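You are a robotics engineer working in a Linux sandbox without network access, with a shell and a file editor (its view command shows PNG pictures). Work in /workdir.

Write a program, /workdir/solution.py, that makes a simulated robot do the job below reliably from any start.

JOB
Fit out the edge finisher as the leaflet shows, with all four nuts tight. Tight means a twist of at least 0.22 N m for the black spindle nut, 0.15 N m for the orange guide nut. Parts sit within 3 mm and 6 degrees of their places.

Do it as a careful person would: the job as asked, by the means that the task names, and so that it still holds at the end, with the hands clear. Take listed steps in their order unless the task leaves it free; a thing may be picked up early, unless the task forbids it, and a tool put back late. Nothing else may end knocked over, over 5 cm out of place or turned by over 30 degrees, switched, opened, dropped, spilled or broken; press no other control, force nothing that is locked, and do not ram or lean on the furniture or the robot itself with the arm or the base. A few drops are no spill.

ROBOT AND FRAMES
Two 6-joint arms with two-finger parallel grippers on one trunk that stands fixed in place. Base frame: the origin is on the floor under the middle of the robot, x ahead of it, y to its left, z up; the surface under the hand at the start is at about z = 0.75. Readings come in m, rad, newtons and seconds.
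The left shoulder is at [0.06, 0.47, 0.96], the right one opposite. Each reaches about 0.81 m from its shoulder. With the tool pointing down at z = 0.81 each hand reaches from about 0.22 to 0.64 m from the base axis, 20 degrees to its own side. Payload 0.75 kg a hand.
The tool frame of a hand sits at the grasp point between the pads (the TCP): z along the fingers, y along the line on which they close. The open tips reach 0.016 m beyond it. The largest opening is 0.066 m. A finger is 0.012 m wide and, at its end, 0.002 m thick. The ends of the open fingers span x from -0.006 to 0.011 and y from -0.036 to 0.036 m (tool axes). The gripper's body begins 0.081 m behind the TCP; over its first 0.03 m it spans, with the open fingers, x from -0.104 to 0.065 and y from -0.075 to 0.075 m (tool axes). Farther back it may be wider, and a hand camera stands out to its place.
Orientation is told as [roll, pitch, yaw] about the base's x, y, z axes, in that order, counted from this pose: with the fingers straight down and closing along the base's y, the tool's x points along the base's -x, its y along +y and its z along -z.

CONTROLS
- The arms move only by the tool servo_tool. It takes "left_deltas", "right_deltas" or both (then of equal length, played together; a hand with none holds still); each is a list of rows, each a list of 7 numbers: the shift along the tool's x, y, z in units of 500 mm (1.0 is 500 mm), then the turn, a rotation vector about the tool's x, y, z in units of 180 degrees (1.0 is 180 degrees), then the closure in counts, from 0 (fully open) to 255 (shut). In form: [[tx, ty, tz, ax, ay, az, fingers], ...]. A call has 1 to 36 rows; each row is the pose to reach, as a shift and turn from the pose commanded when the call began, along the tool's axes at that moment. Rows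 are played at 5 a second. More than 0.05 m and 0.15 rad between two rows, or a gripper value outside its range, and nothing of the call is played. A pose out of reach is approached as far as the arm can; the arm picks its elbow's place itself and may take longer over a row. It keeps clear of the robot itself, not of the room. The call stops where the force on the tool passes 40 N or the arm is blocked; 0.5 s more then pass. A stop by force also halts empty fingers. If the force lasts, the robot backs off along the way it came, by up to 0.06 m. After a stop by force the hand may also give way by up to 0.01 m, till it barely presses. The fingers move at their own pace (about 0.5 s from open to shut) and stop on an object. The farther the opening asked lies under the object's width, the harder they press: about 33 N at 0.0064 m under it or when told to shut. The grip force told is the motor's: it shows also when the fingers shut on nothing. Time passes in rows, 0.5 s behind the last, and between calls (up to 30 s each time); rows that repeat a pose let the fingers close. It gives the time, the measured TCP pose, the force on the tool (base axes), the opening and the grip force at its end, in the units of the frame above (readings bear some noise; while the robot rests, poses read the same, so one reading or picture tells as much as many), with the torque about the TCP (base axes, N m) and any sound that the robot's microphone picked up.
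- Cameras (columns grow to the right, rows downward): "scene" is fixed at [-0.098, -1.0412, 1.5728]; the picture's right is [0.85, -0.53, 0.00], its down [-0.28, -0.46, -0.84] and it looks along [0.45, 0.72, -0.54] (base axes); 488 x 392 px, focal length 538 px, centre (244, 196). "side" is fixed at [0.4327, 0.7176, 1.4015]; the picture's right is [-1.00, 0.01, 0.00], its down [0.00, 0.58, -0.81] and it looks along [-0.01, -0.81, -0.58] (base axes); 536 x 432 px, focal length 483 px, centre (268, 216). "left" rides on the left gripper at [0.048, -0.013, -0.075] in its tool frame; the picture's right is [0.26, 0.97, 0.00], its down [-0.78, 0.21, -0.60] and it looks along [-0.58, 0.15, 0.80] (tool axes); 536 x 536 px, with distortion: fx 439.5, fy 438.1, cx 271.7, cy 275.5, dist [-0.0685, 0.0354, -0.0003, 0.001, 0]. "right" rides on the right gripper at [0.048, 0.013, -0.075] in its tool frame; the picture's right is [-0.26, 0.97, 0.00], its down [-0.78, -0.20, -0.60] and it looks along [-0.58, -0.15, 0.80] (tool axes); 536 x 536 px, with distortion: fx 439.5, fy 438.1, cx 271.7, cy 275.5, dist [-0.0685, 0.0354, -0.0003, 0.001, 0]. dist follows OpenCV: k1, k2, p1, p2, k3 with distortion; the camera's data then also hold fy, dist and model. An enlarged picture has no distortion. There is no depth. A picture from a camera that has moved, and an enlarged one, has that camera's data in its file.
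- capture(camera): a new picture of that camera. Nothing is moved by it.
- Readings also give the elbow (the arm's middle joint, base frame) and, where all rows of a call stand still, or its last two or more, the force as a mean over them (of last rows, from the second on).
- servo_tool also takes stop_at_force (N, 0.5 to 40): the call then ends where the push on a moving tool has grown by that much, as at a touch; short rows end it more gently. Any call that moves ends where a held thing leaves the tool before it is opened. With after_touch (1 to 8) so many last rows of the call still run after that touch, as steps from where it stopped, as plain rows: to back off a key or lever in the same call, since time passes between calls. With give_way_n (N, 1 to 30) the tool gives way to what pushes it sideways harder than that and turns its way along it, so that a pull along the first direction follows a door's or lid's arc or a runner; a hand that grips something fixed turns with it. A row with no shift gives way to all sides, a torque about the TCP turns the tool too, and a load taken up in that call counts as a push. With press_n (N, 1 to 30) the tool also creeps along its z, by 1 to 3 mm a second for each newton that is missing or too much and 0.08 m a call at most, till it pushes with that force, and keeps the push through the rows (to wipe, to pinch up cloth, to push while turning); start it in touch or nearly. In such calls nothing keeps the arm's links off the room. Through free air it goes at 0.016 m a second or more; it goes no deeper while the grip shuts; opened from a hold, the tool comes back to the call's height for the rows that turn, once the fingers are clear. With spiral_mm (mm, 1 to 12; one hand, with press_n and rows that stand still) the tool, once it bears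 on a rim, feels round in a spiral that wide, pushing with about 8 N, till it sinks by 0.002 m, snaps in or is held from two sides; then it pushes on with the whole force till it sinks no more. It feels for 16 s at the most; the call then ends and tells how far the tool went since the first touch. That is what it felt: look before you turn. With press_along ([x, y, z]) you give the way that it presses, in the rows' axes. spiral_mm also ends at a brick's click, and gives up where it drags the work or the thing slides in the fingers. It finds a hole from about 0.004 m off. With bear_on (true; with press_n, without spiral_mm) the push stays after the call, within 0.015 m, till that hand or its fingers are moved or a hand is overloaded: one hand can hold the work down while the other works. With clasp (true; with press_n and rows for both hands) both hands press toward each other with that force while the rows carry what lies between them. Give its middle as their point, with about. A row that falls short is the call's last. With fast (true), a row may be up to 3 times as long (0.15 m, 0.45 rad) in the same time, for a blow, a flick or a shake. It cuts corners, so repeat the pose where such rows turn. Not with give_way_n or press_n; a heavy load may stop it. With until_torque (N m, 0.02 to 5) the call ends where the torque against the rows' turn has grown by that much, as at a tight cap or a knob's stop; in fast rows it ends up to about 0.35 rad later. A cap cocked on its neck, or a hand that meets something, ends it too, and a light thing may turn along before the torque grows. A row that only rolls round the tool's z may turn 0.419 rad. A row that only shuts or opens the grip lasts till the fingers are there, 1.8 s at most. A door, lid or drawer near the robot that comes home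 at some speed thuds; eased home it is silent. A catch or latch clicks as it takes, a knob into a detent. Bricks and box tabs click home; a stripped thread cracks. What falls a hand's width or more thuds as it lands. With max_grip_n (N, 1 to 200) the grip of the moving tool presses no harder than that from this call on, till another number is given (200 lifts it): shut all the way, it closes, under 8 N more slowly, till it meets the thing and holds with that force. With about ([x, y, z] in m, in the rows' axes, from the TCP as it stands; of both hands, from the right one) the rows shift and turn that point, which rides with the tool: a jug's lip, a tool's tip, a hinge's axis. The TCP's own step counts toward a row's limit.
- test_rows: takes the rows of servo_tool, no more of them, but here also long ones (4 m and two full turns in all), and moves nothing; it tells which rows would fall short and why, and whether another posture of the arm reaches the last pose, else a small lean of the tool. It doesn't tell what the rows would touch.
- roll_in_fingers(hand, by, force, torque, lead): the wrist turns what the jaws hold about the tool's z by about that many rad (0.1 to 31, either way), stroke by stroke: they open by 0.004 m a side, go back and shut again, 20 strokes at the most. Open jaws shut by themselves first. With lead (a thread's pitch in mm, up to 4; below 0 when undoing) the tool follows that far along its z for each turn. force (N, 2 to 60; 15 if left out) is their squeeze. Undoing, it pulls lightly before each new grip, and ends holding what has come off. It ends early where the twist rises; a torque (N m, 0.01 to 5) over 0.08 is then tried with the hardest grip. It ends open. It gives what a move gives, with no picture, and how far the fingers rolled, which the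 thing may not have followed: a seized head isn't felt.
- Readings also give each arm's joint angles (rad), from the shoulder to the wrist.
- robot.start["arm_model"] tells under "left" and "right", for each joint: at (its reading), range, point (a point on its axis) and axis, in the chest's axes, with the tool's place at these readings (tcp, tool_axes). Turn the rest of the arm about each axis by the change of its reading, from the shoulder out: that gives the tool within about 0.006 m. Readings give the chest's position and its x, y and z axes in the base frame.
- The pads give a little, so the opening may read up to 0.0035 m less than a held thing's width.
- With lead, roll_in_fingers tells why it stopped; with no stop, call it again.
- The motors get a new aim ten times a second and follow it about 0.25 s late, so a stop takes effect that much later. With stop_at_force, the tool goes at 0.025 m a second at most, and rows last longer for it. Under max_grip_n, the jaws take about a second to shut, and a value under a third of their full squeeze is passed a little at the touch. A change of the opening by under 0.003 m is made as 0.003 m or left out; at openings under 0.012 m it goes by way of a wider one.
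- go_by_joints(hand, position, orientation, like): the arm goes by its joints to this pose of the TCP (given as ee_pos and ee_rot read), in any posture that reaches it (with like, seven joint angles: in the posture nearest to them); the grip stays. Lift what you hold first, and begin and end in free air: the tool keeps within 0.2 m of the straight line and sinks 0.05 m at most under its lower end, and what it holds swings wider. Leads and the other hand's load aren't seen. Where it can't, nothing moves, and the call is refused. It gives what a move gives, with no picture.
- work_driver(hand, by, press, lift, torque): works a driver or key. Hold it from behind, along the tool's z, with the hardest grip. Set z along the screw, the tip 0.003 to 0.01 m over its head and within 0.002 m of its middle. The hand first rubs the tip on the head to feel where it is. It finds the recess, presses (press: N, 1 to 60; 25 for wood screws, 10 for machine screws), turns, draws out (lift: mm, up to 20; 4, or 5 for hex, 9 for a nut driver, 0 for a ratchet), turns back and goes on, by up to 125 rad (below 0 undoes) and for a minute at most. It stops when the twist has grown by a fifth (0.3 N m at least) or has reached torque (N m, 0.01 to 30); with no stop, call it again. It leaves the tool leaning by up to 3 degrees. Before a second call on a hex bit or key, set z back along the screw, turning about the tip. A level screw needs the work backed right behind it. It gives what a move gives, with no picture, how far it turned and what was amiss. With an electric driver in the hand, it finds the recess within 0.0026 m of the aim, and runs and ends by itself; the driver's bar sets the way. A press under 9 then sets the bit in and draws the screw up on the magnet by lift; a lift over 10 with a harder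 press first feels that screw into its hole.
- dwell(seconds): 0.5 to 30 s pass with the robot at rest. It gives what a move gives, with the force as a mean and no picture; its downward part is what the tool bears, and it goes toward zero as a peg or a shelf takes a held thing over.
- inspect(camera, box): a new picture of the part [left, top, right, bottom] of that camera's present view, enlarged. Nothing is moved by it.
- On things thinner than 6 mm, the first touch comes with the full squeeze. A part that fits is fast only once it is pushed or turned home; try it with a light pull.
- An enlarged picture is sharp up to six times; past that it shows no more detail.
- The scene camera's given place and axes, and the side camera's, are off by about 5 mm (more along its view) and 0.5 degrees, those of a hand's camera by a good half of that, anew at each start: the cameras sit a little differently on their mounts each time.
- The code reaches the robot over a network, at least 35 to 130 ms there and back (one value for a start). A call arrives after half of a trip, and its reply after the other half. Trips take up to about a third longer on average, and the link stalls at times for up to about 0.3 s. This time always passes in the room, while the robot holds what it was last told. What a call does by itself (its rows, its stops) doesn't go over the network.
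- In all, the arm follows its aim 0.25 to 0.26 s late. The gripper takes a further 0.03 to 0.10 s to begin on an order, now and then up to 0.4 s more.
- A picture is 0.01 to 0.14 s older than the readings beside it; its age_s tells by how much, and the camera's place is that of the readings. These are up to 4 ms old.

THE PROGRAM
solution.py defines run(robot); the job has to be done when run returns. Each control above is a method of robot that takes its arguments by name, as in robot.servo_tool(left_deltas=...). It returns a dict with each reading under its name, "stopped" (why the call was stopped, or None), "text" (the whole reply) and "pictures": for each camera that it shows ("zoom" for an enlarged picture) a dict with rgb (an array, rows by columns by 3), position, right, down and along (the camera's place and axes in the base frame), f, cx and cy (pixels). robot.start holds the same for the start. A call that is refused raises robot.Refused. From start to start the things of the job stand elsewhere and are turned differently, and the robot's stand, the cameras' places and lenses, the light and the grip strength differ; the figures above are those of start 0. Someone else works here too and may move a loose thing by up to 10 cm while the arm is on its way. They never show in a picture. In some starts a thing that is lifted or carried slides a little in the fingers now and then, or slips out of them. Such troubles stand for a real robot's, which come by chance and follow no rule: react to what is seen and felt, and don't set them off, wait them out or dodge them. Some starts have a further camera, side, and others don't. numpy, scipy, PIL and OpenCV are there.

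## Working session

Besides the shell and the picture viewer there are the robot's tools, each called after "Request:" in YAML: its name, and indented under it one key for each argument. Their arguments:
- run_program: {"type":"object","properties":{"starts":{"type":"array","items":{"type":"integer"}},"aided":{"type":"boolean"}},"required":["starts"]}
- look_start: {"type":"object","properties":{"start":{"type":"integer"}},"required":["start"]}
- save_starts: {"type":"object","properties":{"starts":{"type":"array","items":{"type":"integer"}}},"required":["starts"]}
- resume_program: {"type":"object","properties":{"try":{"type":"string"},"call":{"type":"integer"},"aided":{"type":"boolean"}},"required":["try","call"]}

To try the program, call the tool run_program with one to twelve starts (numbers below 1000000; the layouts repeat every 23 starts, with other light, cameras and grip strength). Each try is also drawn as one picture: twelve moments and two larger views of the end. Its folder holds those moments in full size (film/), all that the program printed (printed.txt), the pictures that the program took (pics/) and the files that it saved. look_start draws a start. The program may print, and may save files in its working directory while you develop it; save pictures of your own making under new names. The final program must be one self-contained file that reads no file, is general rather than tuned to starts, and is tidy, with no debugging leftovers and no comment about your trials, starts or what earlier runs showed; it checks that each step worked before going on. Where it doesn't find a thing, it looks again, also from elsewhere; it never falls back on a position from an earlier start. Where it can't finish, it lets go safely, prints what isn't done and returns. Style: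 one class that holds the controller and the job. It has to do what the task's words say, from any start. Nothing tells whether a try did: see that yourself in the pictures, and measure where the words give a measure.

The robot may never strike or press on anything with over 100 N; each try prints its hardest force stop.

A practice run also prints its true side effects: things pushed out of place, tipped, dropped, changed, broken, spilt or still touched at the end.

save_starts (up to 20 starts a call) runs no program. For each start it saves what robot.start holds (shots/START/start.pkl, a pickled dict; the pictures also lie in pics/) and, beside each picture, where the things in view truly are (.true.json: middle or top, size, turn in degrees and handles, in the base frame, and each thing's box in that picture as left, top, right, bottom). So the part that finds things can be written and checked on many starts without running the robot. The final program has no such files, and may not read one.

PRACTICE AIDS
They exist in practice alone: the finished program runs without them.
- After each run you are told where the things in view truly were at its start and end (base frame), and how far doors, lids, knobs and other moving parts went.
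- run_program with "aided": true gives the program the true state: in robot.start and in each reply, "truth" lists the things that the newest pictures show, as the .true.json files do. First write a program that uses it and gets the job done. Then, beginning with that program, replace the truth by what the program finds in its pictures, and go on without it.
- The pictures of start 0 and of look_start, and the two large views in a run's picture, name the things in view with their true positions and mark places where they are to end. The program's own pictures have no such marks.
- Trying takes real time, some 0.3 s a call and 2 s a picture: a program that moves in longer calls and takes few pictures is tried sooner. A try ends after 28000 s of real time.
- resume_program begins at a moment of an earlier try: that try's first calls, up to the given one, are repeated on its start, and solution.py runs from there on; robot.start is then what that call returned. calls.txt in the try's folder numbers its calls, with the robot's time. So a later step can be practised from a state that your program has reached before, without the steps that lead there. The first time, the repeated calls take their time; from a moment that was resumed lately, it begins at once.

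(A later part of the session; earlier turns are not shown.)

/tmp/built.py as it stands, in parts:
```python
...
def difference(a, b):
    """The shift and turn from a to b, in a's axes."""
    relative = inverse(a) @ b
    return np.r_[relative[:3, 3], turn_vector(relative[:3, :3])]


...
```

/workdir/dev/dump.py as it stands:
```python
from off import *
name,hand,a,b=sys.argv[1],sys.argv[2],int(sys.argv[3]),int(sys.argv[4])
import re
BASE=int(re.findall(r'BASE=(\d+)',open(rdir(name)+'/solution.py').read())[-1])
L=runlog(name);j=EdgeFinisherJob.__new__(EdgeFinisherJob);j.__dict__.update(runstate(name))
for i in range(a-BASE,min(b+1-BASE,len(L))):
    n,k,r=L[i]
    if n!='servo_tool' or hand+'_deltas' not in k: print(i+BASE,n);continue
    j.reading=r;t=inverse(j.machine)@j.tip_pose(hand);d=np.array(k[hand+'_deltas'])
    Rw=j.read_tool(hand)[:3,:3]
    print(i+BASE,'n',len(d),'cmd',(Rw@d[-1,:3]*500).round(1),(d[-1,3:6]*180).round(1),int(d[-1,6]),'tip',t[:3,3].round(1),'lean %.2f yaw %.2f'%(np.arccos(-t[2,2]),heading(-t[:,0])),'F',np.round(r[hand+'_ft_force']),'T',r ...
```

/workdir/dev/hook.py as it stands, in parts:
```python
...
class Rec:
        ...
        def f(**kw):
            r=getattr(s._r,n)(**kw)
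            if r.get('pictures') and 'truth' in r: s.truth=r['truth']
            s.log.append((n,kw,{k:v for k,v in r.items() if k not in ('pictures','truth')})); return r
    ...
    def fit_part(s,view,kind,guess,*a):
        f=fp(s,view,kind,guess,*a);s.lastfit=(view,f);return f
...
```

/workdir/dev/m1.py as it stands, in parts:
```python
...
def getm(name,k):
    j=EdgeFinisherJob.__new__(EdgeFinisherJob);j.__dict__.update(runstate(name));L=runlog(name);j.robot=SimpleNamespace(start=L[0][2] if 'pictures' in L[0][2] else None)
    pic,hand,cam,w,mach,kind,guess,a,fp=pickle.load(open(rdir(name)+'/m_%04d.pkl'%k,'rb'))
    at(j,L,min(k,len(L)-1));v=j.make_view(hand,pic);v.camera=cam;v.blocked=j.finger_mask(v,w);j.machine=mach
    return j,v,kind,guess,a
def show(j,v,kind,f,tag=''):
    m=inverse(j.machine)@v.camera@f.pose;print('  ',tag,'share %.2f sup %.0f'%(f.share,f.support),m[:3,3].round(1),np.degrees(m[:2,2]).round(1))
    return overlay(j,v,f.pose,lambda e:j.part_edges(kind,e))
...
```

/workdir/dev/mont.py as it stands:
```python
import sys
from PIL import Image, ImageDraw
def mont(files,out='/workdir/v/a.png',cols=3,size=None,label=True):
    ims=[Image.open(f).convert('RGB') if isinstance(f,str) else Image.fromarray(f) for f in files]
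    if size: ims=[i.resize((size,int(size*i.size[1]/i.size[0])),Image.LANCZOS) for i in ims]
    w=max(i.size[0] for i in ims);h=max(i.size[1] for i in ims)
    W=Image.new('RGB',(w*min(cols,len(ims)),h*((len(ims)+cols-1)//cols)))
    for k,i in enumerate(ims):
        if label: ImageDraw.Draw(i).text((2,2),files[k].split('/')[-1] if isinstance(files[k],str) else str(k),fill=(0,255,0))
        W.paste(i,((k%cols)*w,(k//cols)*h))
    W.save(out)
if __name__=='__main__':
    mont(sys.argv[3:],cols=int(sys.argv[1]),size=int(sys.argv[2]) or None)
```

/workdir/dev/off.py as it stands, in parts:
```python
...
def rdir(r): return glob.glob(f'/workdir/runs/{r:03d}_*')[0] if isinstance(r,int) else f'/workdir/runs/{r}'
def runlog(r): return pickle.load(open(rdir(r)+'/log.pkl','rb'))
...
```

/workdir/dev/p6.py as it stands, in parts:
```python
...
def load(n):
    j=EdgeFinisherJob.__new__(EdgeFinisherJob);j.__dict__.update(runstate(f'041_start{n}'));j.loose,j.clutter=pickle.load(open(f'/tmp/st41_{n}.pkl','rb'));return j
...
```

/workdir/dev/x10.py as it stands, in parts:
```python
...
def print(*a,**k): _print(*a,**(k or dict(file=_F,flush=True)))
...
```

View /workdir/v/a.png

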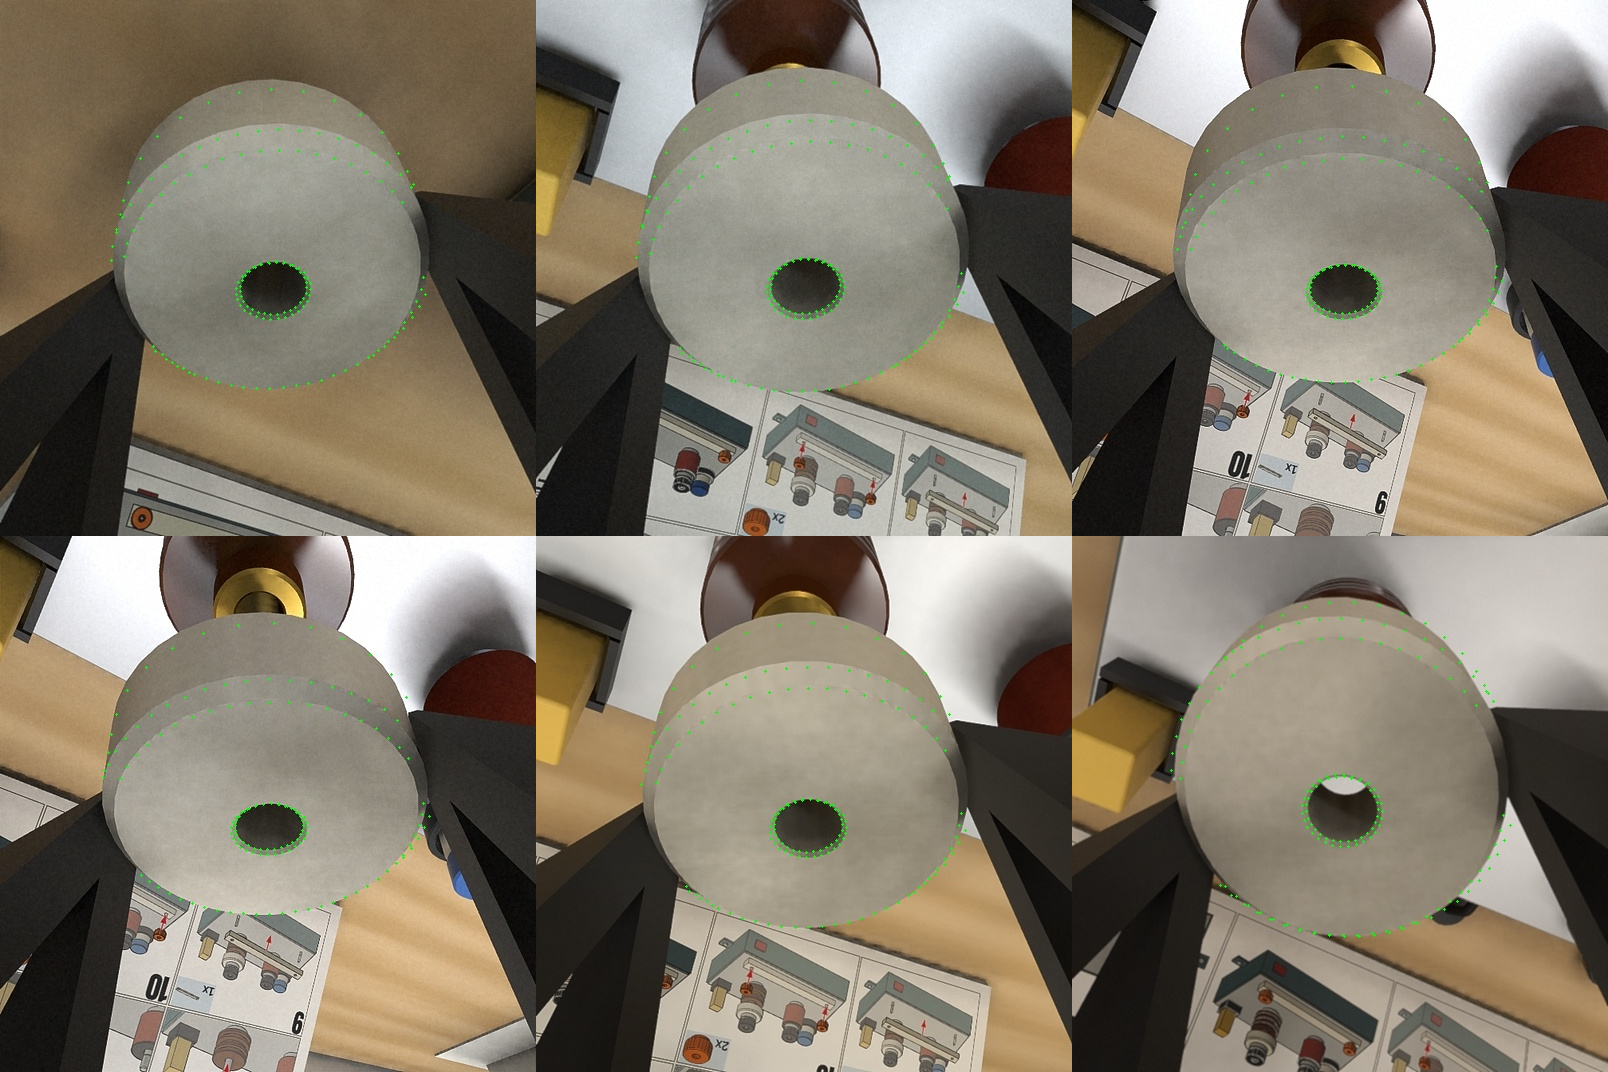

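```bash
cd /workdir/dev; cat > m2.py <<'EOF'
from m1 import *
import re
C=EdgeFinisherJob;pe=C.part_edges
S=[1,1,1]
def part_edges(kind,eye):
    p,t,o=pe(kind,eye);return p*S,t*S,o
C.part_edges=staticmethod(part_edges)
for name,k in [('044_start2',445),('044_start2',449),('044_start7',527),('044_start7',534),('044_start7',606),('044_start10',503),('044_start6',362),('044_start6',421)]:
    j,v,kind,guess,a=getm(name,k);w=pickle.load(open(rdir(name)+'/m_%04d.pkl'%k,'rb'))[3]
    res=[]
    for sx in (1,1.01,1.02,1.03):
        for sy in (.91,.92,.93,.94,.95,.96,.97):
            S[:]=sx,sy,1;f=j.fit_part(v,kind,guess,[3,3,3,.03,.03,.0002],3,2);res.append((f.share,sx,sy,f))
    res.sort(key=lambda r:-r[0]);print(name,k,'w %.1f'%w,[(round(float(r[0]),2),*r[1:3]) for r in res[:4]]);show(j,v,kind,res[0][3])
EOF
python3 m2.py
```

```text
044_start2 445 w 50.1 [(0.75, 1.01, 0.94), (0.75, 1.02, 0.95), (0.75, 1, 0.93), (0.75, 1.03, 0.96)]
    share 0.75 sup 119 [  87.7 -181.1  -27.7] [0.2 0.3]
044_start2 449 w 50.1 [(0.71, 1.02, 0.95), (0.71, 1.01, 0.94), (0.71, 1, 0.94), (0.71, 1.03, 0.96)]
    share 0.71 sup 113 [  9.7 -51.8 104. ] [1.  1.7]
044_start7 527 w 49.6 [(0.85, 1.01, 0.93), (0.85, 1.02, 0.94), (0.85, 1, 0.92), (0.85, 1, 0.93)]
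    share 0.85 sup 129 [  -2.9 -216.9  -29.2] [0.4 0.4]
044_start7 534 w 49.6 [(0.81, 1, 0.92), (0.8, 1.01, 0.93), (0.8, 1.02, 0.94), (0.8, 1, 0.93)]
    share 0.81 sup 124 [  8.4 -52.7 105.7] [0.3 2.7]
044_start7 606 w 49.4 [(0.8, 1.02, 0.94), (0.8, 1.01, 0.93), (0.8, 1, 0.92), (0.8, 1.03, 0.94)]
    share 0.80 sup 119 [ 11.5 -50.5 103. ] [0.7 2.2]
044_start10 503 w 49.3 [(0.71, 1, 0.93), (0.71, 1.01, 0.94), (0.7, 1.02, 0.94), (0.7, 1.03, 0.95)]
    share 0.71 sup 111 [ 10.2 -50.8 104.9] [1.  1.9]
044_start6 362 w 50.2 [(0.68, 1, 0.94), (0.68, 1.01, 0.95), (0.67, 1.02, 0.96), (0.67, 1.03, 0.97)]
    share 0.68 sup 120 [ -24.8 -204.   -28.5] [ 0.1 -0.1]
044_start6 421 w 50.2 [(0.68, 1, 0.94), (0.67, 1.01, 0.95), (0.67, 1.03, 0.96), (0.67, 1.03, 0.97)]
    share 0.68 sup 118 [ 10.2 -51.2 105.9] [2.4 1.1]
```

```bash
cd /workdir/dev; cat > m3.py <<'EOF'
from m1 import *
import re,os
C=EdgeFinisherJob;pe=C.part_edges
S=[1,1,1]
def part_edges(kind,eye):
    p,t,o=pe(kind,eye);return p*S,t*S,o
C.part_edges=staticmethod(part_edges)
ks=[]
for d in sorted(glob.glob('/workdir/runs/044_*')):
    ls=open(d+'/o.txt').read().split('\n');st=0
    for l in ls:
        if 'PLAN' in l: st=1 if 'PLAN felt' in l else 0
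        if st and 'check_hold' in l:
            st=0;k=int(l.split()[0][1:])
            if os.path.exists(d+'/m_%04d.pkl'%k): ks.append((d.split('/')[-1],k))
D={}
for name,k in ks:
    j,v,kind,guess,a=getm(name,k);w=pickle.load(open(rdir(name)+'/m_%04d.pkl'%k,'rb'))[3]
    for s in ((1,.3,1),(1.01,.8,1),(1.01,.8,1.02),(1,0,1),(1,.6,1)):
        S[:]=s[0],(w+s[1])/54,s[2];f=j.fit_part(v,kind,guess,[3,3,3,.02,.02,.0002],3,2);d=difference(guess,f.pose);D.setdefault(s,[]).append([*d[:3],*np.degrees(d[3:5]),f.share])
for s,d in D.items(): print(s,len(d),np.mean(d,0).round(3).tolist(),np.std(d,0))
EOF
python3 m3.py; cd ..; cat runs/044*/o.txt | awk '/PLAN/{s=($3=="felt")?0:1} s&&/check_hold/{print; s=0}' | sed 's/.*check_hold d \[//; s/\].*//' | python3 -c "
import sys,numpy as np
a=np.array([[float(x) for x in l.split()] for l in sys.stdin]);print(len(a),np.median(a,0),a.std(0))"
```

```text
(1, 0.3, 1) 18 [-0.386, -0.104, 0.71, -0.054, 0.266, 0.744] [0.4  0.84 0.53 0.19 0.21 0.05]
(1.01, 0.8, 1) 18 [0.14, -0.186, 0.06, -0.053, 0.303, 0.746] [0.41 0.81 0.52 0.19 0.2  0.05]
(1.01, 0.8, 1.02) 18 [0.203, -0.196, -0.329, -0.055, 0.249, 0.741] [0.49 0.81 0.53 0.2  0.25 0.05]
(1, 0, 1) 18 [-0.636, -0.067, 0.967, -0.066, 0.478, 0.726] [0.45 0.86 0.56 0.21 0.29 0.05]
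(1, 0.6, 1) 18 [-0.172, -0.136, 0.48, -0.039, 0.106, 0.751] [0.39 0.83 0.51 0.19 0.17 0.04]
123 [ 0.1 -0.2  0.4] [0.77765237 0.94638966 0.92283908]
```

```bash
cd /workdir; tail -42 runs/044_start1/o.txt | head -14 | cut -c1-200; cd dev; python3 dump.py 044_start1 right 250 268 | cut -c1-220;  python3 dump.py 044_start6 right 464 472 | cut -c1-220; python3 dump.py 044_start6 right 500 530 | grep -v "capture\|servo_tool$" | cut -c1-220; grep -n "follow off" ../runs/044_start6/o.txt | tail -12
```

```text
#229    check_hold d [ 0.5 -1.1 -0.1] [0.1 0.5 0.2] share 0.73 at [  61.6 -104.7   24.2] tilt [-0.1  0.5] w 18.8 ([0.507, -0.194, 0.853], -90.0, 2)
#230    sight [-0.08 -0.33  0.47] [ 0.02 -0.01  0.02]
#238    sink left -0.9 in 4 F [-7.0, -3.0, 1.0] [  60.1 -107.     8.6]
#241    sink left -0.3 in 3 F [2.0, 1.0, 2.0] [  60.4 -107.2    1.1]
#241    let go at [  60.4 -107.2    1.1] tilt [0.  0.6] F [2.0, 1.0, 2.0]
#246    gauge d [-2.2 -0.2  1.6] [ 0.2  0.1 -0.1] share 0.69 at [  60.3 -108.2    1.6] tilt [0.2 0.1] w 37.8 ([0.506, -0.197, 0.829], -90.0, 0)
SAVED mid2.pkl at call 246
#246 PLAN collar short spindle right lean 0.10 z 2.8 from [-203.   -9.] yaw 0.17 w 50 c 0.5 to [12. 50.  0.] yaw 0.87 c 0.5 
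#250    locate d [0.3 0.  0.4] [-0.  -0.2  0. ] share 0.74 at [-203.    -8.7  -51.6] tilt [-0.2 -0. ] w 49.8 ([0.242, -0.1, 0.754], 177.0, 0)
#266    follow off move [10.4 11.8 28.5] q2 1.77
#267    check_hold d [-0.   0.8  1.3] [-0.1  0.3  0.1] share 0.88 at [-193.     4.     2.8] tilt [0.6 0.1] w 30.0 ([0.252, -0.086, 0.808], 176.0, 0)
#268    follow off move [ 8.3 10.  24.5] q2 1.68
#269    follow off move [ 9.8  5.8 23.3] q2 0.38
#270    follow off move [13.7  8.3 47.2] q2 0.25
250 inspect
251 n 2 cmd [ 0.7 -0.7 -7.1] [-0.   0.1 -0.2] 62 tip [-202.6   -6.8  -35. ] lean 0.10 yaw 0.17 F [-0.  1.  3.] T [-0.18, 0.06, -0.06] w 49.8 q [ 1.18  0.5   1.87 -0.18  0.7   1.1 ] 
252 n 2 cmd [1.3 2.3 3.7] [0. 0. 0.] 62 tip [-201.7   -8.4  -35. ] lean 0.10 yaw 0.18 F [-1. -4.  1.] T [0.18, -0.08, 0.07] w 49.8 q [ 1.18  0.5   1.87 -0.18  0.7   1.1 ] 
253 n 4 cmd [ -2.5  -2.  -15.9] [-0.   0.   0.1] 62 tip [-201.6   -8.   -43.3] lean 0.10 yaw 0.17 F [0. 1. 3.] T [-0.22, 0.09, -0.06] w 49.8 q [ 1.18  0.52  1.88 -0.19  0.68  1.1 ] 
254 n 2 cmd [-1.8 -0.1 -4. ] [0. 0. 0.] 62 tip [-201.7   -8.3  -43.6] lean 0.10 yaw 0.18 F [1. 1. 3.] T [-0.15, 0.09, -0.05] w 49.8 q [ 1.18  0.52  1.88 -0.19  0.68  1.1 ] 
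255 n 2 cmd [-0.9 -0.3 -4. ] [0. 0. 0.] 62 tip [-201.8   -8.4  -43.8] lean 0.10 yaw 0.18 F [0. 2. 3.] T [-0.17, 0.08, -0.04] w 49.8 q [ 1.18  0.52  1.88 -0.19  0.68  1.1 ] 
256 n 2 cmd [-0.8  0.8 -3.7] [0. 0. 0.] 62 tip [-202.    -8.5  -43.9] lean 0.10 yaw 0.18 F [1. 1. 3.] T [-0.16, 0.06, -0.03] w 49.8 q [ 1.18  0.52  1.88 -0.19  0.68  1.1 ] 
257 n 2 cmd [-0.7 -1.  -4.5] [0. 0. 0.] 62 tip [-202.1   -8.6  -44.1] lean 0.10 yaw 0.18 F [-0.  1.  2.] T [-0.19, 0.07, -0.03] w 49.8 q [ 1.18  0.52  1.88 -0.19  0.68  1.1 ] 
258 n 2 cmd [-0.5 -0.  -4. ] [0. 0. 0.] 62 tip [-202.1   -8.9  -44.2] lean 0.10 yaw 0.18 F [1. 1. 3.] T [-0.13, 0.07, -0.06] w 49.8 q [ 1.18  0.52  1.88 -0.19  0.68  1.1 ] 
259 n 2 cmd [ 1.4  5.  -0.9] [0. 0. 0.] 62 tip [-201.9   -7.4  -47.2] lean 0.10 yaw 0.17 F [-2. -7.  1.] T [0.19, -0.07, 0.06] w 49.8 q [ 1.18  0.53  1.87 -0.18  0.68  1.1 ] 
260 n 2 cmd [-1.7 -4.5 -2.2] [0. 0. 0.] 62 tip [-201.8   -7.2  -47.3] lean 0.10 yaw 0.17 F [-2. -3.  1.] T [0.12, -0.04, 0.02] w 49.8 q [ 1.18  0.54  1.86 -0.18  0.68  1.1 ] 
261 n 2 cmd [ 0.4 -2.4 -1.4] [0. 0. 0.] 62 tip [-201.8   -7.2  -47.3] lean 0.10 yaw 0.17 F [-1. -3.  1.] T [0.09, -0.08, 0.02] w 49.8 q [ 1.18  0.54  1.86 -0.18  0.68  1.1 ] 
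262 n 2 cmd [-2.8 -0.6 -2. ] [0. 0. 0.] 62 tip [-201.7   -7.1  -47.3] lean 0.10 yaw 0.17 F [-2. -3.  2.] T [0.01, -0.06, 0.01] w 49.8 q [ 1.18  0.54  1.86 -0.18  0.68  1.1 ] 
263 n 2 cmd [ 1.1 -2.4 -1.2] [0. 0. 0.] 62 tip [-201.7   -7.1  -47.4] lean 0.10 yaw 0.17 F [ 0. -1.  2.] T [-0.12, 0.05, -0.03] w 49.8 q [ 1.18  0.54  1.86 -0.18  0.68  1.1 ] 
264 n 2 cmd [-2.9 -0.4 -1.6] [0. 0. 0.] 62 tip [-201.7   -7.1  -47.5] lean 0.10 yaw 0.17 F [-0. -1.  2.] T [-0.12, 0.0, 0.0] w 49.8 q [ 1.18  0.54  1.86 -0.18  0.68  1.1 ] 
265 n 2 cmd [0. 0. 0.] [0. 0. 0.] 255 tip [-201.1   -7.6  -47.6] lean 0.10 yaw 0.17 F [-1. -2.  2.] T [0.1, -0.01, -0.02] w 30.0 q [ 1.18  0.54  1.86 -0.19  0.68  1.11] 
266 n 6 cmd [14.  17.6 72. ] [-1.5 -1.3  0.3] 255 tip [-190.9    4.4    5.9] lean 0.09 yaw 0.18 F [ 0. -1. -6.] T [0.14, -0.08, 0.05] w 30.0 q [ 1.16  0.46  1.77 -0.16  0.85  1.05] 
267 inspect
268 n 2 cmd [ 9.3 10.2 37.3] [ 0.1  0.  -0. ] 255 tip [-182.6   14.4   42.4] lean 0.09 yaw 0.18 F [-0. -1. -6.] T [0.13, -0.12, 0.0] w 30.0 q [ 1.15  0.42  1.68 -0.14  0.97  1.02] 
464 n 21 cmd [-196.6  572.9 -203.6] [ 0.3 -3.2 14.6] 0 tip [-207.4   88.9   15.8] lean 0.00 yaw 1.22 F [ -3. -10.   1.] T [0.22, -0.09, 0.04] w 65.9 q [ 1.23  0.67  1.34 -0.04  1.12  0.02] 
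465 n 4 cmd [ -1.1  -3.7 -37.3] [ 0.1  0.4 -0.3] 0 tip [-207.9   88.8   -9. ] lean 0.00 yaw 1.22 F [-0.  1.  2.] T [-0.2, 0.09, -0.02] w 65.9 q [ 1.23  0.71  1.36 -0.04  1.07  0.03] 
466 dwell
467 inspect
468 n 3 cmd [ 1.6  0.2 -8.4] [ 0.  -0.  -0.3] 0 tip [-207.7   89.   -11.8] lean 0.00 yaw 1.22 F [0. 0. 2.] T [-0.19, 0.13, 0.0] w 65.9 q [ 1.23  0.71  1.36 -0.04  1.06  0.03] 
469 n 3 cmd [ 1.  -0.2 -2. ] [ 0. -0.  0.] 0 tip [-207.9   88.3  -13.5] lean 0.01 yaw 1.22 F [-1. -2.  2.] T [-0.19, 0.06, -0.04] w 65.9 q [ 1.23  0.72  1.36 -0.04  1.06  0.03] 
470 n 3 cmd [ 0.8 -0.  -1.8] [ 0.  -0.   0.1] 0 tip [-207.7   89.1  -14.4] lean 0.00 yaw 1.22 F [-0.  0.  3.] T [-0.22, 0.09, 0.02] w 65.9 q [ 1.23  0.72  1.36 -0.04  1.06  0.03] 
471 n 3 cmd [ 0.6 -0.1 -1.7] [ 0. -0.  0.] 0 tip [-207.    88.4  -16.7] lean 0.01 yaw 1.22 F [-1. -0.  4.] T [-0.2, 0.1, -0.03] w 65.9 q [ 1.23  0.72  1.36 -0.04  1.06  0.03] 
472 n 2 cmd [ 1.8  4.7 -0.1] [0. 0. 0.] 0 tip [-205.9   90.9  -19.6] lean 0.01 yaw 1.22 F [ -4. -10.   1.] T [0.22, -0.05, -0.04] w 65.9 q [ 1.23  0.74  1.34 -0.04  1.06  0.03] 
500 n 2 cmd [-1.4 -3.8 -3.9] [0. 0. 0.] 0 tip [-204.8   95.4  -23.4] lean 0.01 yaw 1.22 F [-1. -2.  2.] T [-0.05, 0.0, 0.0] w 65.9 q [ 1.23  0.76  1.31 -0.04  1.08  0.02] 
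501 n 2 cmd [-1.4 -3.9 -4.1] [0. 0. 0.] 0 tip [-204.8   95.3  -23.4] lean 0.01 yaw 1.22 F [-0. -1.  1.] T [-0.04, -0.02, 0.03] w 65.9 q [ 1.23  0.76  1.31 -0.04  1.08  0.02] 
502 n 6 cmd [ 37.5  81.9 146.9] [-0.1 -2.1  0.7] 0 tip [-171.9  170.6   84.6] lean 0.02 yaw 1.24 F [-3. -7. -0.] T [0.13, -0.12, -0.04] w 65.9 q [ 1.22  1.1   0.28 -0.04  1.73 -0.01] 
503 n 3 cmd [23.8 54.9 67. ] [ 0.1 -1.5  0. ] 0 tip [-171.7  170.6   85. ] lean 0.02 yaw 1.25 F [-3. -6.  0.] T [0.22, -0.1, -0.07] w 65.9 q [ 1.22  1.11  0.26 -0.04  1.75 -0.01] 
504 n 20 cmd [-509.5 -188.3  156.8] [ 4.8  5.8 70.4] 0 tip [-162.6 -371.2  210. ] lean 0.04 yaw -0.00 F [6. 1. 1.] T [-0.02, -0.2, 0.02] w 65.9 q [ 0.1  -0.43  2.1  -0.09  1.48  0.12] 
520 n 8 cmd [116.1 116.5  -8.4] [-3.9 16.9 22.7] 0 tip [-110.8 -220.3  219.1] lean 0.30 yaw -0.41 F [-6. -3. -4.] T [0.02, -0.23, -0.04] w 65.9 q [0.42 0.03 1.65 0.14 1.69 0.84] 
522 n 5 cmd [-13.1 -20.4   9.6] [  5.9  -1.3 -22.5] 0 tip [-128.7 -233.4  222.5] lean 0.31 yaw -0.01 F [6. 4. 3.] T [0.02, 0.05, -0.01] w 65.9 q [0.46 0.01 1.67 0.06 1.75 0.49] 
524 n 5 cmd [  4.7 124.3  -7.3] [-0.7  0.5  0.3] 0 tip [-128.3 -114.   220.3] lean 0.31 yaw -0.01 F [-6. -6. -4.] T [0.11, -0.23, -0.02] w 65.9 q [0.72 0.22 1.4  0.13 1.77 0.75] 
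526 n 11 cmd [181.9 -26.1  11.5] [ 17.4  -1.8 -54.9] 0 tip [ -46.7 -283.3  225.3] lean 0.32 yaw 1.00 F [9. 5. 2.] T [-0.04, 0.18, -0.03] w 65.9 q [ 0.42  0.16  1.46 -0.23  1.77 -0.58] 
528 n 7 cmd [-129.7  -93.6    3.1] [  7.6  -0.4 -28. ] 0 tip [-202.9 -303.9  228.7] lean 0.31 yaw 1.50 F [5. 3. 3.] T [0.07, 0.0, 0.03] w 65.9 q [ 0.68 -0.4   2.05 -0.27  1.7  -0.81] 
530 n 8 cmd [  1.6 206.5  -2.5] [-0.3 -1.2  0.3] 0 tip [-202.8 -104.6  226.5] lean 0.31 yaw 1.50 F [-3. -7. -4.] T [0.15, -0.15, 0.03] w 65.9 q [ 1.09  0.11  1.52 -0.17  1.78 -0.4 ] 
119:#534    follow off move [-0.9 -0.6 -6.4] q2 1.34
120:#535    follow off move [-1.3 -0.4  9.9] q2 1.35
122:#538    follow off move [-3.1 -3.9 10.1] q2 1.35
123:#539    follow off settle [-2.4 -4.2 10.1] q2 1.35
124:#540    follow off settle [-2.2 -3.9  9. ] q2 1.35
125:#541    follow off settle [-2.  -3.8  8.9] q2 1.35
126:#548    follow off move [ 0.7  2.8 23. ] q2 1.32
127:#549    follow off settle [ 0.8  3.  24.9] q2 1.32
128:#550    follow off settle [ 0.9  3.2 24.9] q2 1.32
129:#551    follow off settle [ 0.6  2.6 24.8] q2 1.32
132:#573    follow off move [ 36.4  47.7 119.6] q2 0.62
135:#574    follow off move [  7.1 519.6 -56.8] q2 0.27
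```

```bash
cd /workdir/dev; python3 - <<'EOF'
from off import *
L=runlog('044_start1');print(L[256][2]['text'][-900:]);print(L[256][2].keys())
base=set(L[10][2]['text'].split('\n')[i].split(':')[0] for i in range(len(L[10][2]['text'].split('\n'))))
import collections
for d in sorted(glob.glob('/workdir/runs/04[34]_*')):
    L=pickle.load(open(d+'/log.pkl','rb'));c=collections.Counter();ex={}
    for i,(n,k,r) in enumerate(L):
        if n=='servo_tool':
            for l in r['text'].split('\n'):
                if l.split(':')[0] not in base: key=l[:40];c[key]+=1;ex.setdefault(key,[]).append((i,l))
    print(d,[(v,ex[k][0][0],ex[k][0][1][:250]) for k,v in c.most_common(4)])
EOF
```

```text
0
left_ee_pos: [0.2765, 0.4649, 1.0349]
left_ee_rot: [-0.077, 0.012, -0.028]
left_ft_force: [0.7, -0.8, -0.6]
left_torque: [-0.02, -0.03, -0.05]
left_grip_width: 0.0515
left_grasp_force: 0.0
left_joint angles: [-0.045, -0.459, 0.0, 2.101, 0.075, 1.518, -0.08]
left_elbow: [-0.0199, 0.4659, 1.255]
right_ee_pos: [0.2429, -0.0923, 0.772]
right_ee_rot: [-0.005, -0.139, 0.215]
right_ft_force: [0.7, 1.1, 3.1]
right_torque: [-0.16, 0.06, -0.03]
right_grip_width: 0.0498
right_grasp_force: 0.1
right_joint angles: [1.175, 0.52, 0.0, 1.876, -0.187, 0.677, 1.103]
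right_elbow: [0.1371, -0.285, 1.191]
right hand out of reach, approached as far as the arm can: row 1 (row 1: the arm would meet the robot's body; short by 0.004 m and 0.0 rad)
right joints allow a turn about the tool's z of: [0.873, -0.873]
chest position: [-0.0, -0.0003, 0.96]
chest axes: [[1.0, 0.0, 0.0], [0.0, 1.0, 0.0], [0.0, 0.0, 1.0]]
dict_keys(['stopped', 'text', 'time_s', 'left_ee_pos', 'left_ee_rot', 'left_ft_force', 'left_torque', 'left_grip_width', 'left_grasp_force', 'left_joint angles', 'left_elbow', 'right_ee_pos', 'right_ee_rot', 'right_ft_force', 'right_torque', 'right_grip_width', 'right_grasp_force', 'right_joint angles', 'right_elbow', 'right hand out of reach, approached as far as the arm can', "right joints allow a turn about the tool's z of", 'chest position', 'chest axes'])
/workdir/runs/043_start0 [(101, 1, "left joints allow a turn about the tool's z of: [2.967, -2.967]"), (1, 102, 'left_mean force: [0.97, 0.19, -0.14]'), (1, 102, 'right_mean force: [-3.15, -2.18, 2.11]'), (1, 138, 'left_mean force: [1.25, 0.14, 0.16]')]
/workdir/runs/043_start1 [(59, 1, "left joints allow a turn about the tool's z of: [2.967, -2.967]"), (1, 158, 'left_mean force: [-0.33, 0.31, 3.27]'), (1, 158, 'right_mean force: [2.44, 0.26, 0.38]')]
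/workdir/runs/043_start10 [(37, 1, "left joints allow a turn about the tool's z of: [2.967, -2.967]"), (1, 185, 'left_mean force: [0.98, -0.11, 0.0]'), (1, 185, 'right_mean force: [-7.39, -5.16, 2.67]')]
/workdir/runs/043_start11 [(42, 1, "left joints allow a turn about the tool's z of: [2.967, -2.967]")]
/workdir/runs/043_start2 [(29, 1, "left joints allow a turn about the tool's z of: [2.967, -2.967]")]
/workdir/runs/043_start7 [(73, 1, "left joints allow a turn about the tool's z of: [2.967, -2.967]"), (3, 218, "right hand out of reach, approached as far as the arm can: row 1 (row 1: the arm would meet the robot's body; short by 0.004 m and 0.0 rad)"), (1, 208, 'left_mean force: [0.97, 0.13, -0.1]'), (1, 208, 'right_mean force: [2.14, 1.05, 0.3]')]
/workdir/runs/043_start8 [(109, 1, "left joints allow a turn about the tool's z of: [2.967, -2.967]"), (1, 98, 'left_mean force: [1.51, 0.0, -0.26]'), (1, 98, 'right_mean force: [1.19, 0.15, 1.61]'), (1, 134, 'left_mean force: [0.99, 0.24, -0.2]')]
/workdir/runs/043_start9 [(51, 1, "left joints allow a turn about the tool's z of: [2.967, -2.967]")]
/workdir/runs/044_start0 [(250, 1, "left joints allow a turn about the tool's z of: [2.967, -2.967]"), (1, 158, 'left_mean force: [-8.56, 4.84, 1.66]'), (1, 158, 'right_mean force: [3.26, -0.32, 0.4]'), (1, 180, 'left_mean force: [-5.17, 5.84, -0.27]')]
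/workdir/runs/044_start1 [(98, 1, "left joints allow a turn about the tool's z of: [2.967, -2.967]"), (16, 253, "right hand out of reach, approached as far as the arm can: row 3 (row 3: the arm would meet the robot's body; short by 0.004 m and 0.0 rad)"), (1, 153, 'left_mean force: [-3.73, 4.02, 2.58]'), (1, 153, 'right_mean force: [2.69, 0.09, -0.02]')]
/workdir/runs/044_start10 [(204, 1, "left joints allow a turn about the tool's z of: [2.967, -2.967]"), (1, 152, 'left_mean force: [1.44, -0.1, -0.19]'), (1, 152, 'right_mean force: [-7.84, -6.4, 0.43]'), (1, 168, 'left_mean force: [0.98, -0.16, 0.05]')]
/workdir/runs/044_start11 [(888, 1, "left joints allow a turn about the tool's z of: [2.967, -2.967]"), (1, 152, 'left_mean force: [-7.31, 1.07, 1.46]'), (1, 152, 'right_mean force: [3.23, 0.27, 0.03]'), (1, 171, 'left_mean force: [-8.13, 4.39, 0.41]')]
/workdir/runs/044_start2 [(557, 1, "left joints allow a turn about the tool's z of: [2.967, -2.967]"), (1, 152, 'left_mean force: [-2.15, 2.15, 2.04]'), (1, 152, 'right_mean force: [3.45, 0.16, 0.25]'), (1, 176, 'left_mean force: [4.25, -3.14, 2.08]')]
/workdir/runs/044_start3 [(785, 1, "left joints allow a turn about the tool's z of: [2.967, -2.967]"), (1, 102, 'left_mean force: [-0.34, -0.49, 4.1]'), (1, 102, 'right_mean force: [3.84, 0.45, 0.32]'), (1, 123, 'left_mean force: [1.26, -0.85, 0.19]')]
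/workdir/runs/044_start5 [(781, 1, "left joints allow a turn about the tool's z of: [2.967, -2.967]"), (45, 1245, 'stops so far: 8, the hardest at 48 N'), (40, 1203, 'stops so far: 7, the hardest at 48 N'), (31, 1156, 'stops so far: 5, the hardest at 46 N')]
/workdir/runs/044_start6 [(105, 1, "left joints allow a turn about the tool's z of: [2.967, -2.967]"), (55, 465, "right hand out of reach, approached as far as the arm can: row 3 (row 3: the arm would meet the robot's body; short by 0.009 m and 0.0 rad)"), (1, 107, 'left_mean force: [-3.09, 4.4, 2.08]'), (1, 107, 'right_mean force: [4.1, -0.06, 0.27]')]
/workdir/runs/044_start7 [(719, 1, "left joints allow a turn about the tool's z of: [2.967, -2.967]"), (1, 148, 'left_mean force: [1.25, 0.39, -0.27]'), (1, 148, 'right_mean force: [-2.88, -1.91, 0.82]'), (1, 163, 'left_mean force: [0.86, -0.05, 0.19]')]
/workdir/runs/044_start9 [(478, 1, "left joints allow a turn about the tool's z of: [2.967, -2.967]"), (1, 202, 'left_mean force: [5.75, -3.37, 2.81]'), (1, 202, 'right_mean force: [2.93, -0.26, 0.05]'), (1, 224, 'left_mean force: [3.41, -2.27, 0.07]')]
```

```bash
cd /workdir/dev; grep -ln test_rows *.py; grep -n -B3 -A14 test_rows x1[1-3].py x9.py | head -70; python3 dump.py 043_start7 right 216 220
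```

```text
x5.py
216 n 2 cmd [-0.  -0.  -2.5] [0. 0. 0.] 255 tip [-194.3  132.7  -33.5] lean 0.59 yaw 1.59 F [-3. -9.  3.] T [-0.2, 0.02, 0.07] w 32.5 q [ 1.26  1.08  0.84  0.23  0.65 -0.49] 
217 n 2 cmd [ 0.   0.4 -2. ] [0. 0. 0.] 255 tip [-194.2  132.2  -35.9] lean 0.59 yaw 1.59 F [ -3. -11.   2.] T [-0.21, 0.09, 0.07] w 32.5 q [ 1.26  1.08  0.84  0.23  0.65 -0.49] 
218 n 2 cmd [-0.8 -2.2 -2.9] [0. 0. 0.] 255 tip [-194.1  132.4  -35.8] lean 0.59 yaw 1.59 F [ -3. -10.   3.] T [-0.19, 0.04, 0.03] w 32.5 q [ 1.26  1.08  0.84  0.23  0.65 -0.49] 
219 n 2 cmd [ 0.   0.3 -5.3] [0. 0. 0.] 255 tip [-194.   132.5  -35.8] lean 0.59 yaw 1.59 F [-4. -9.  3.] T [-0.2, 0.01, 0.06] w 32.5 q [ 1.26  1.08  0.84  0.23  0.65 -0.49] 
220 n 2 cmd [-0.8 -1.8 -4.5] [0. 0. 0.] 255 tip [-193.9  132.5  -35.7] lean 0.59 yaw 1.59 F [-4. -7.  2.] T [-0.18, 0.02, 0.05] w 32.5 q [ 1.26  1.08  0.84  0.23  0.65 -0.49] 
```

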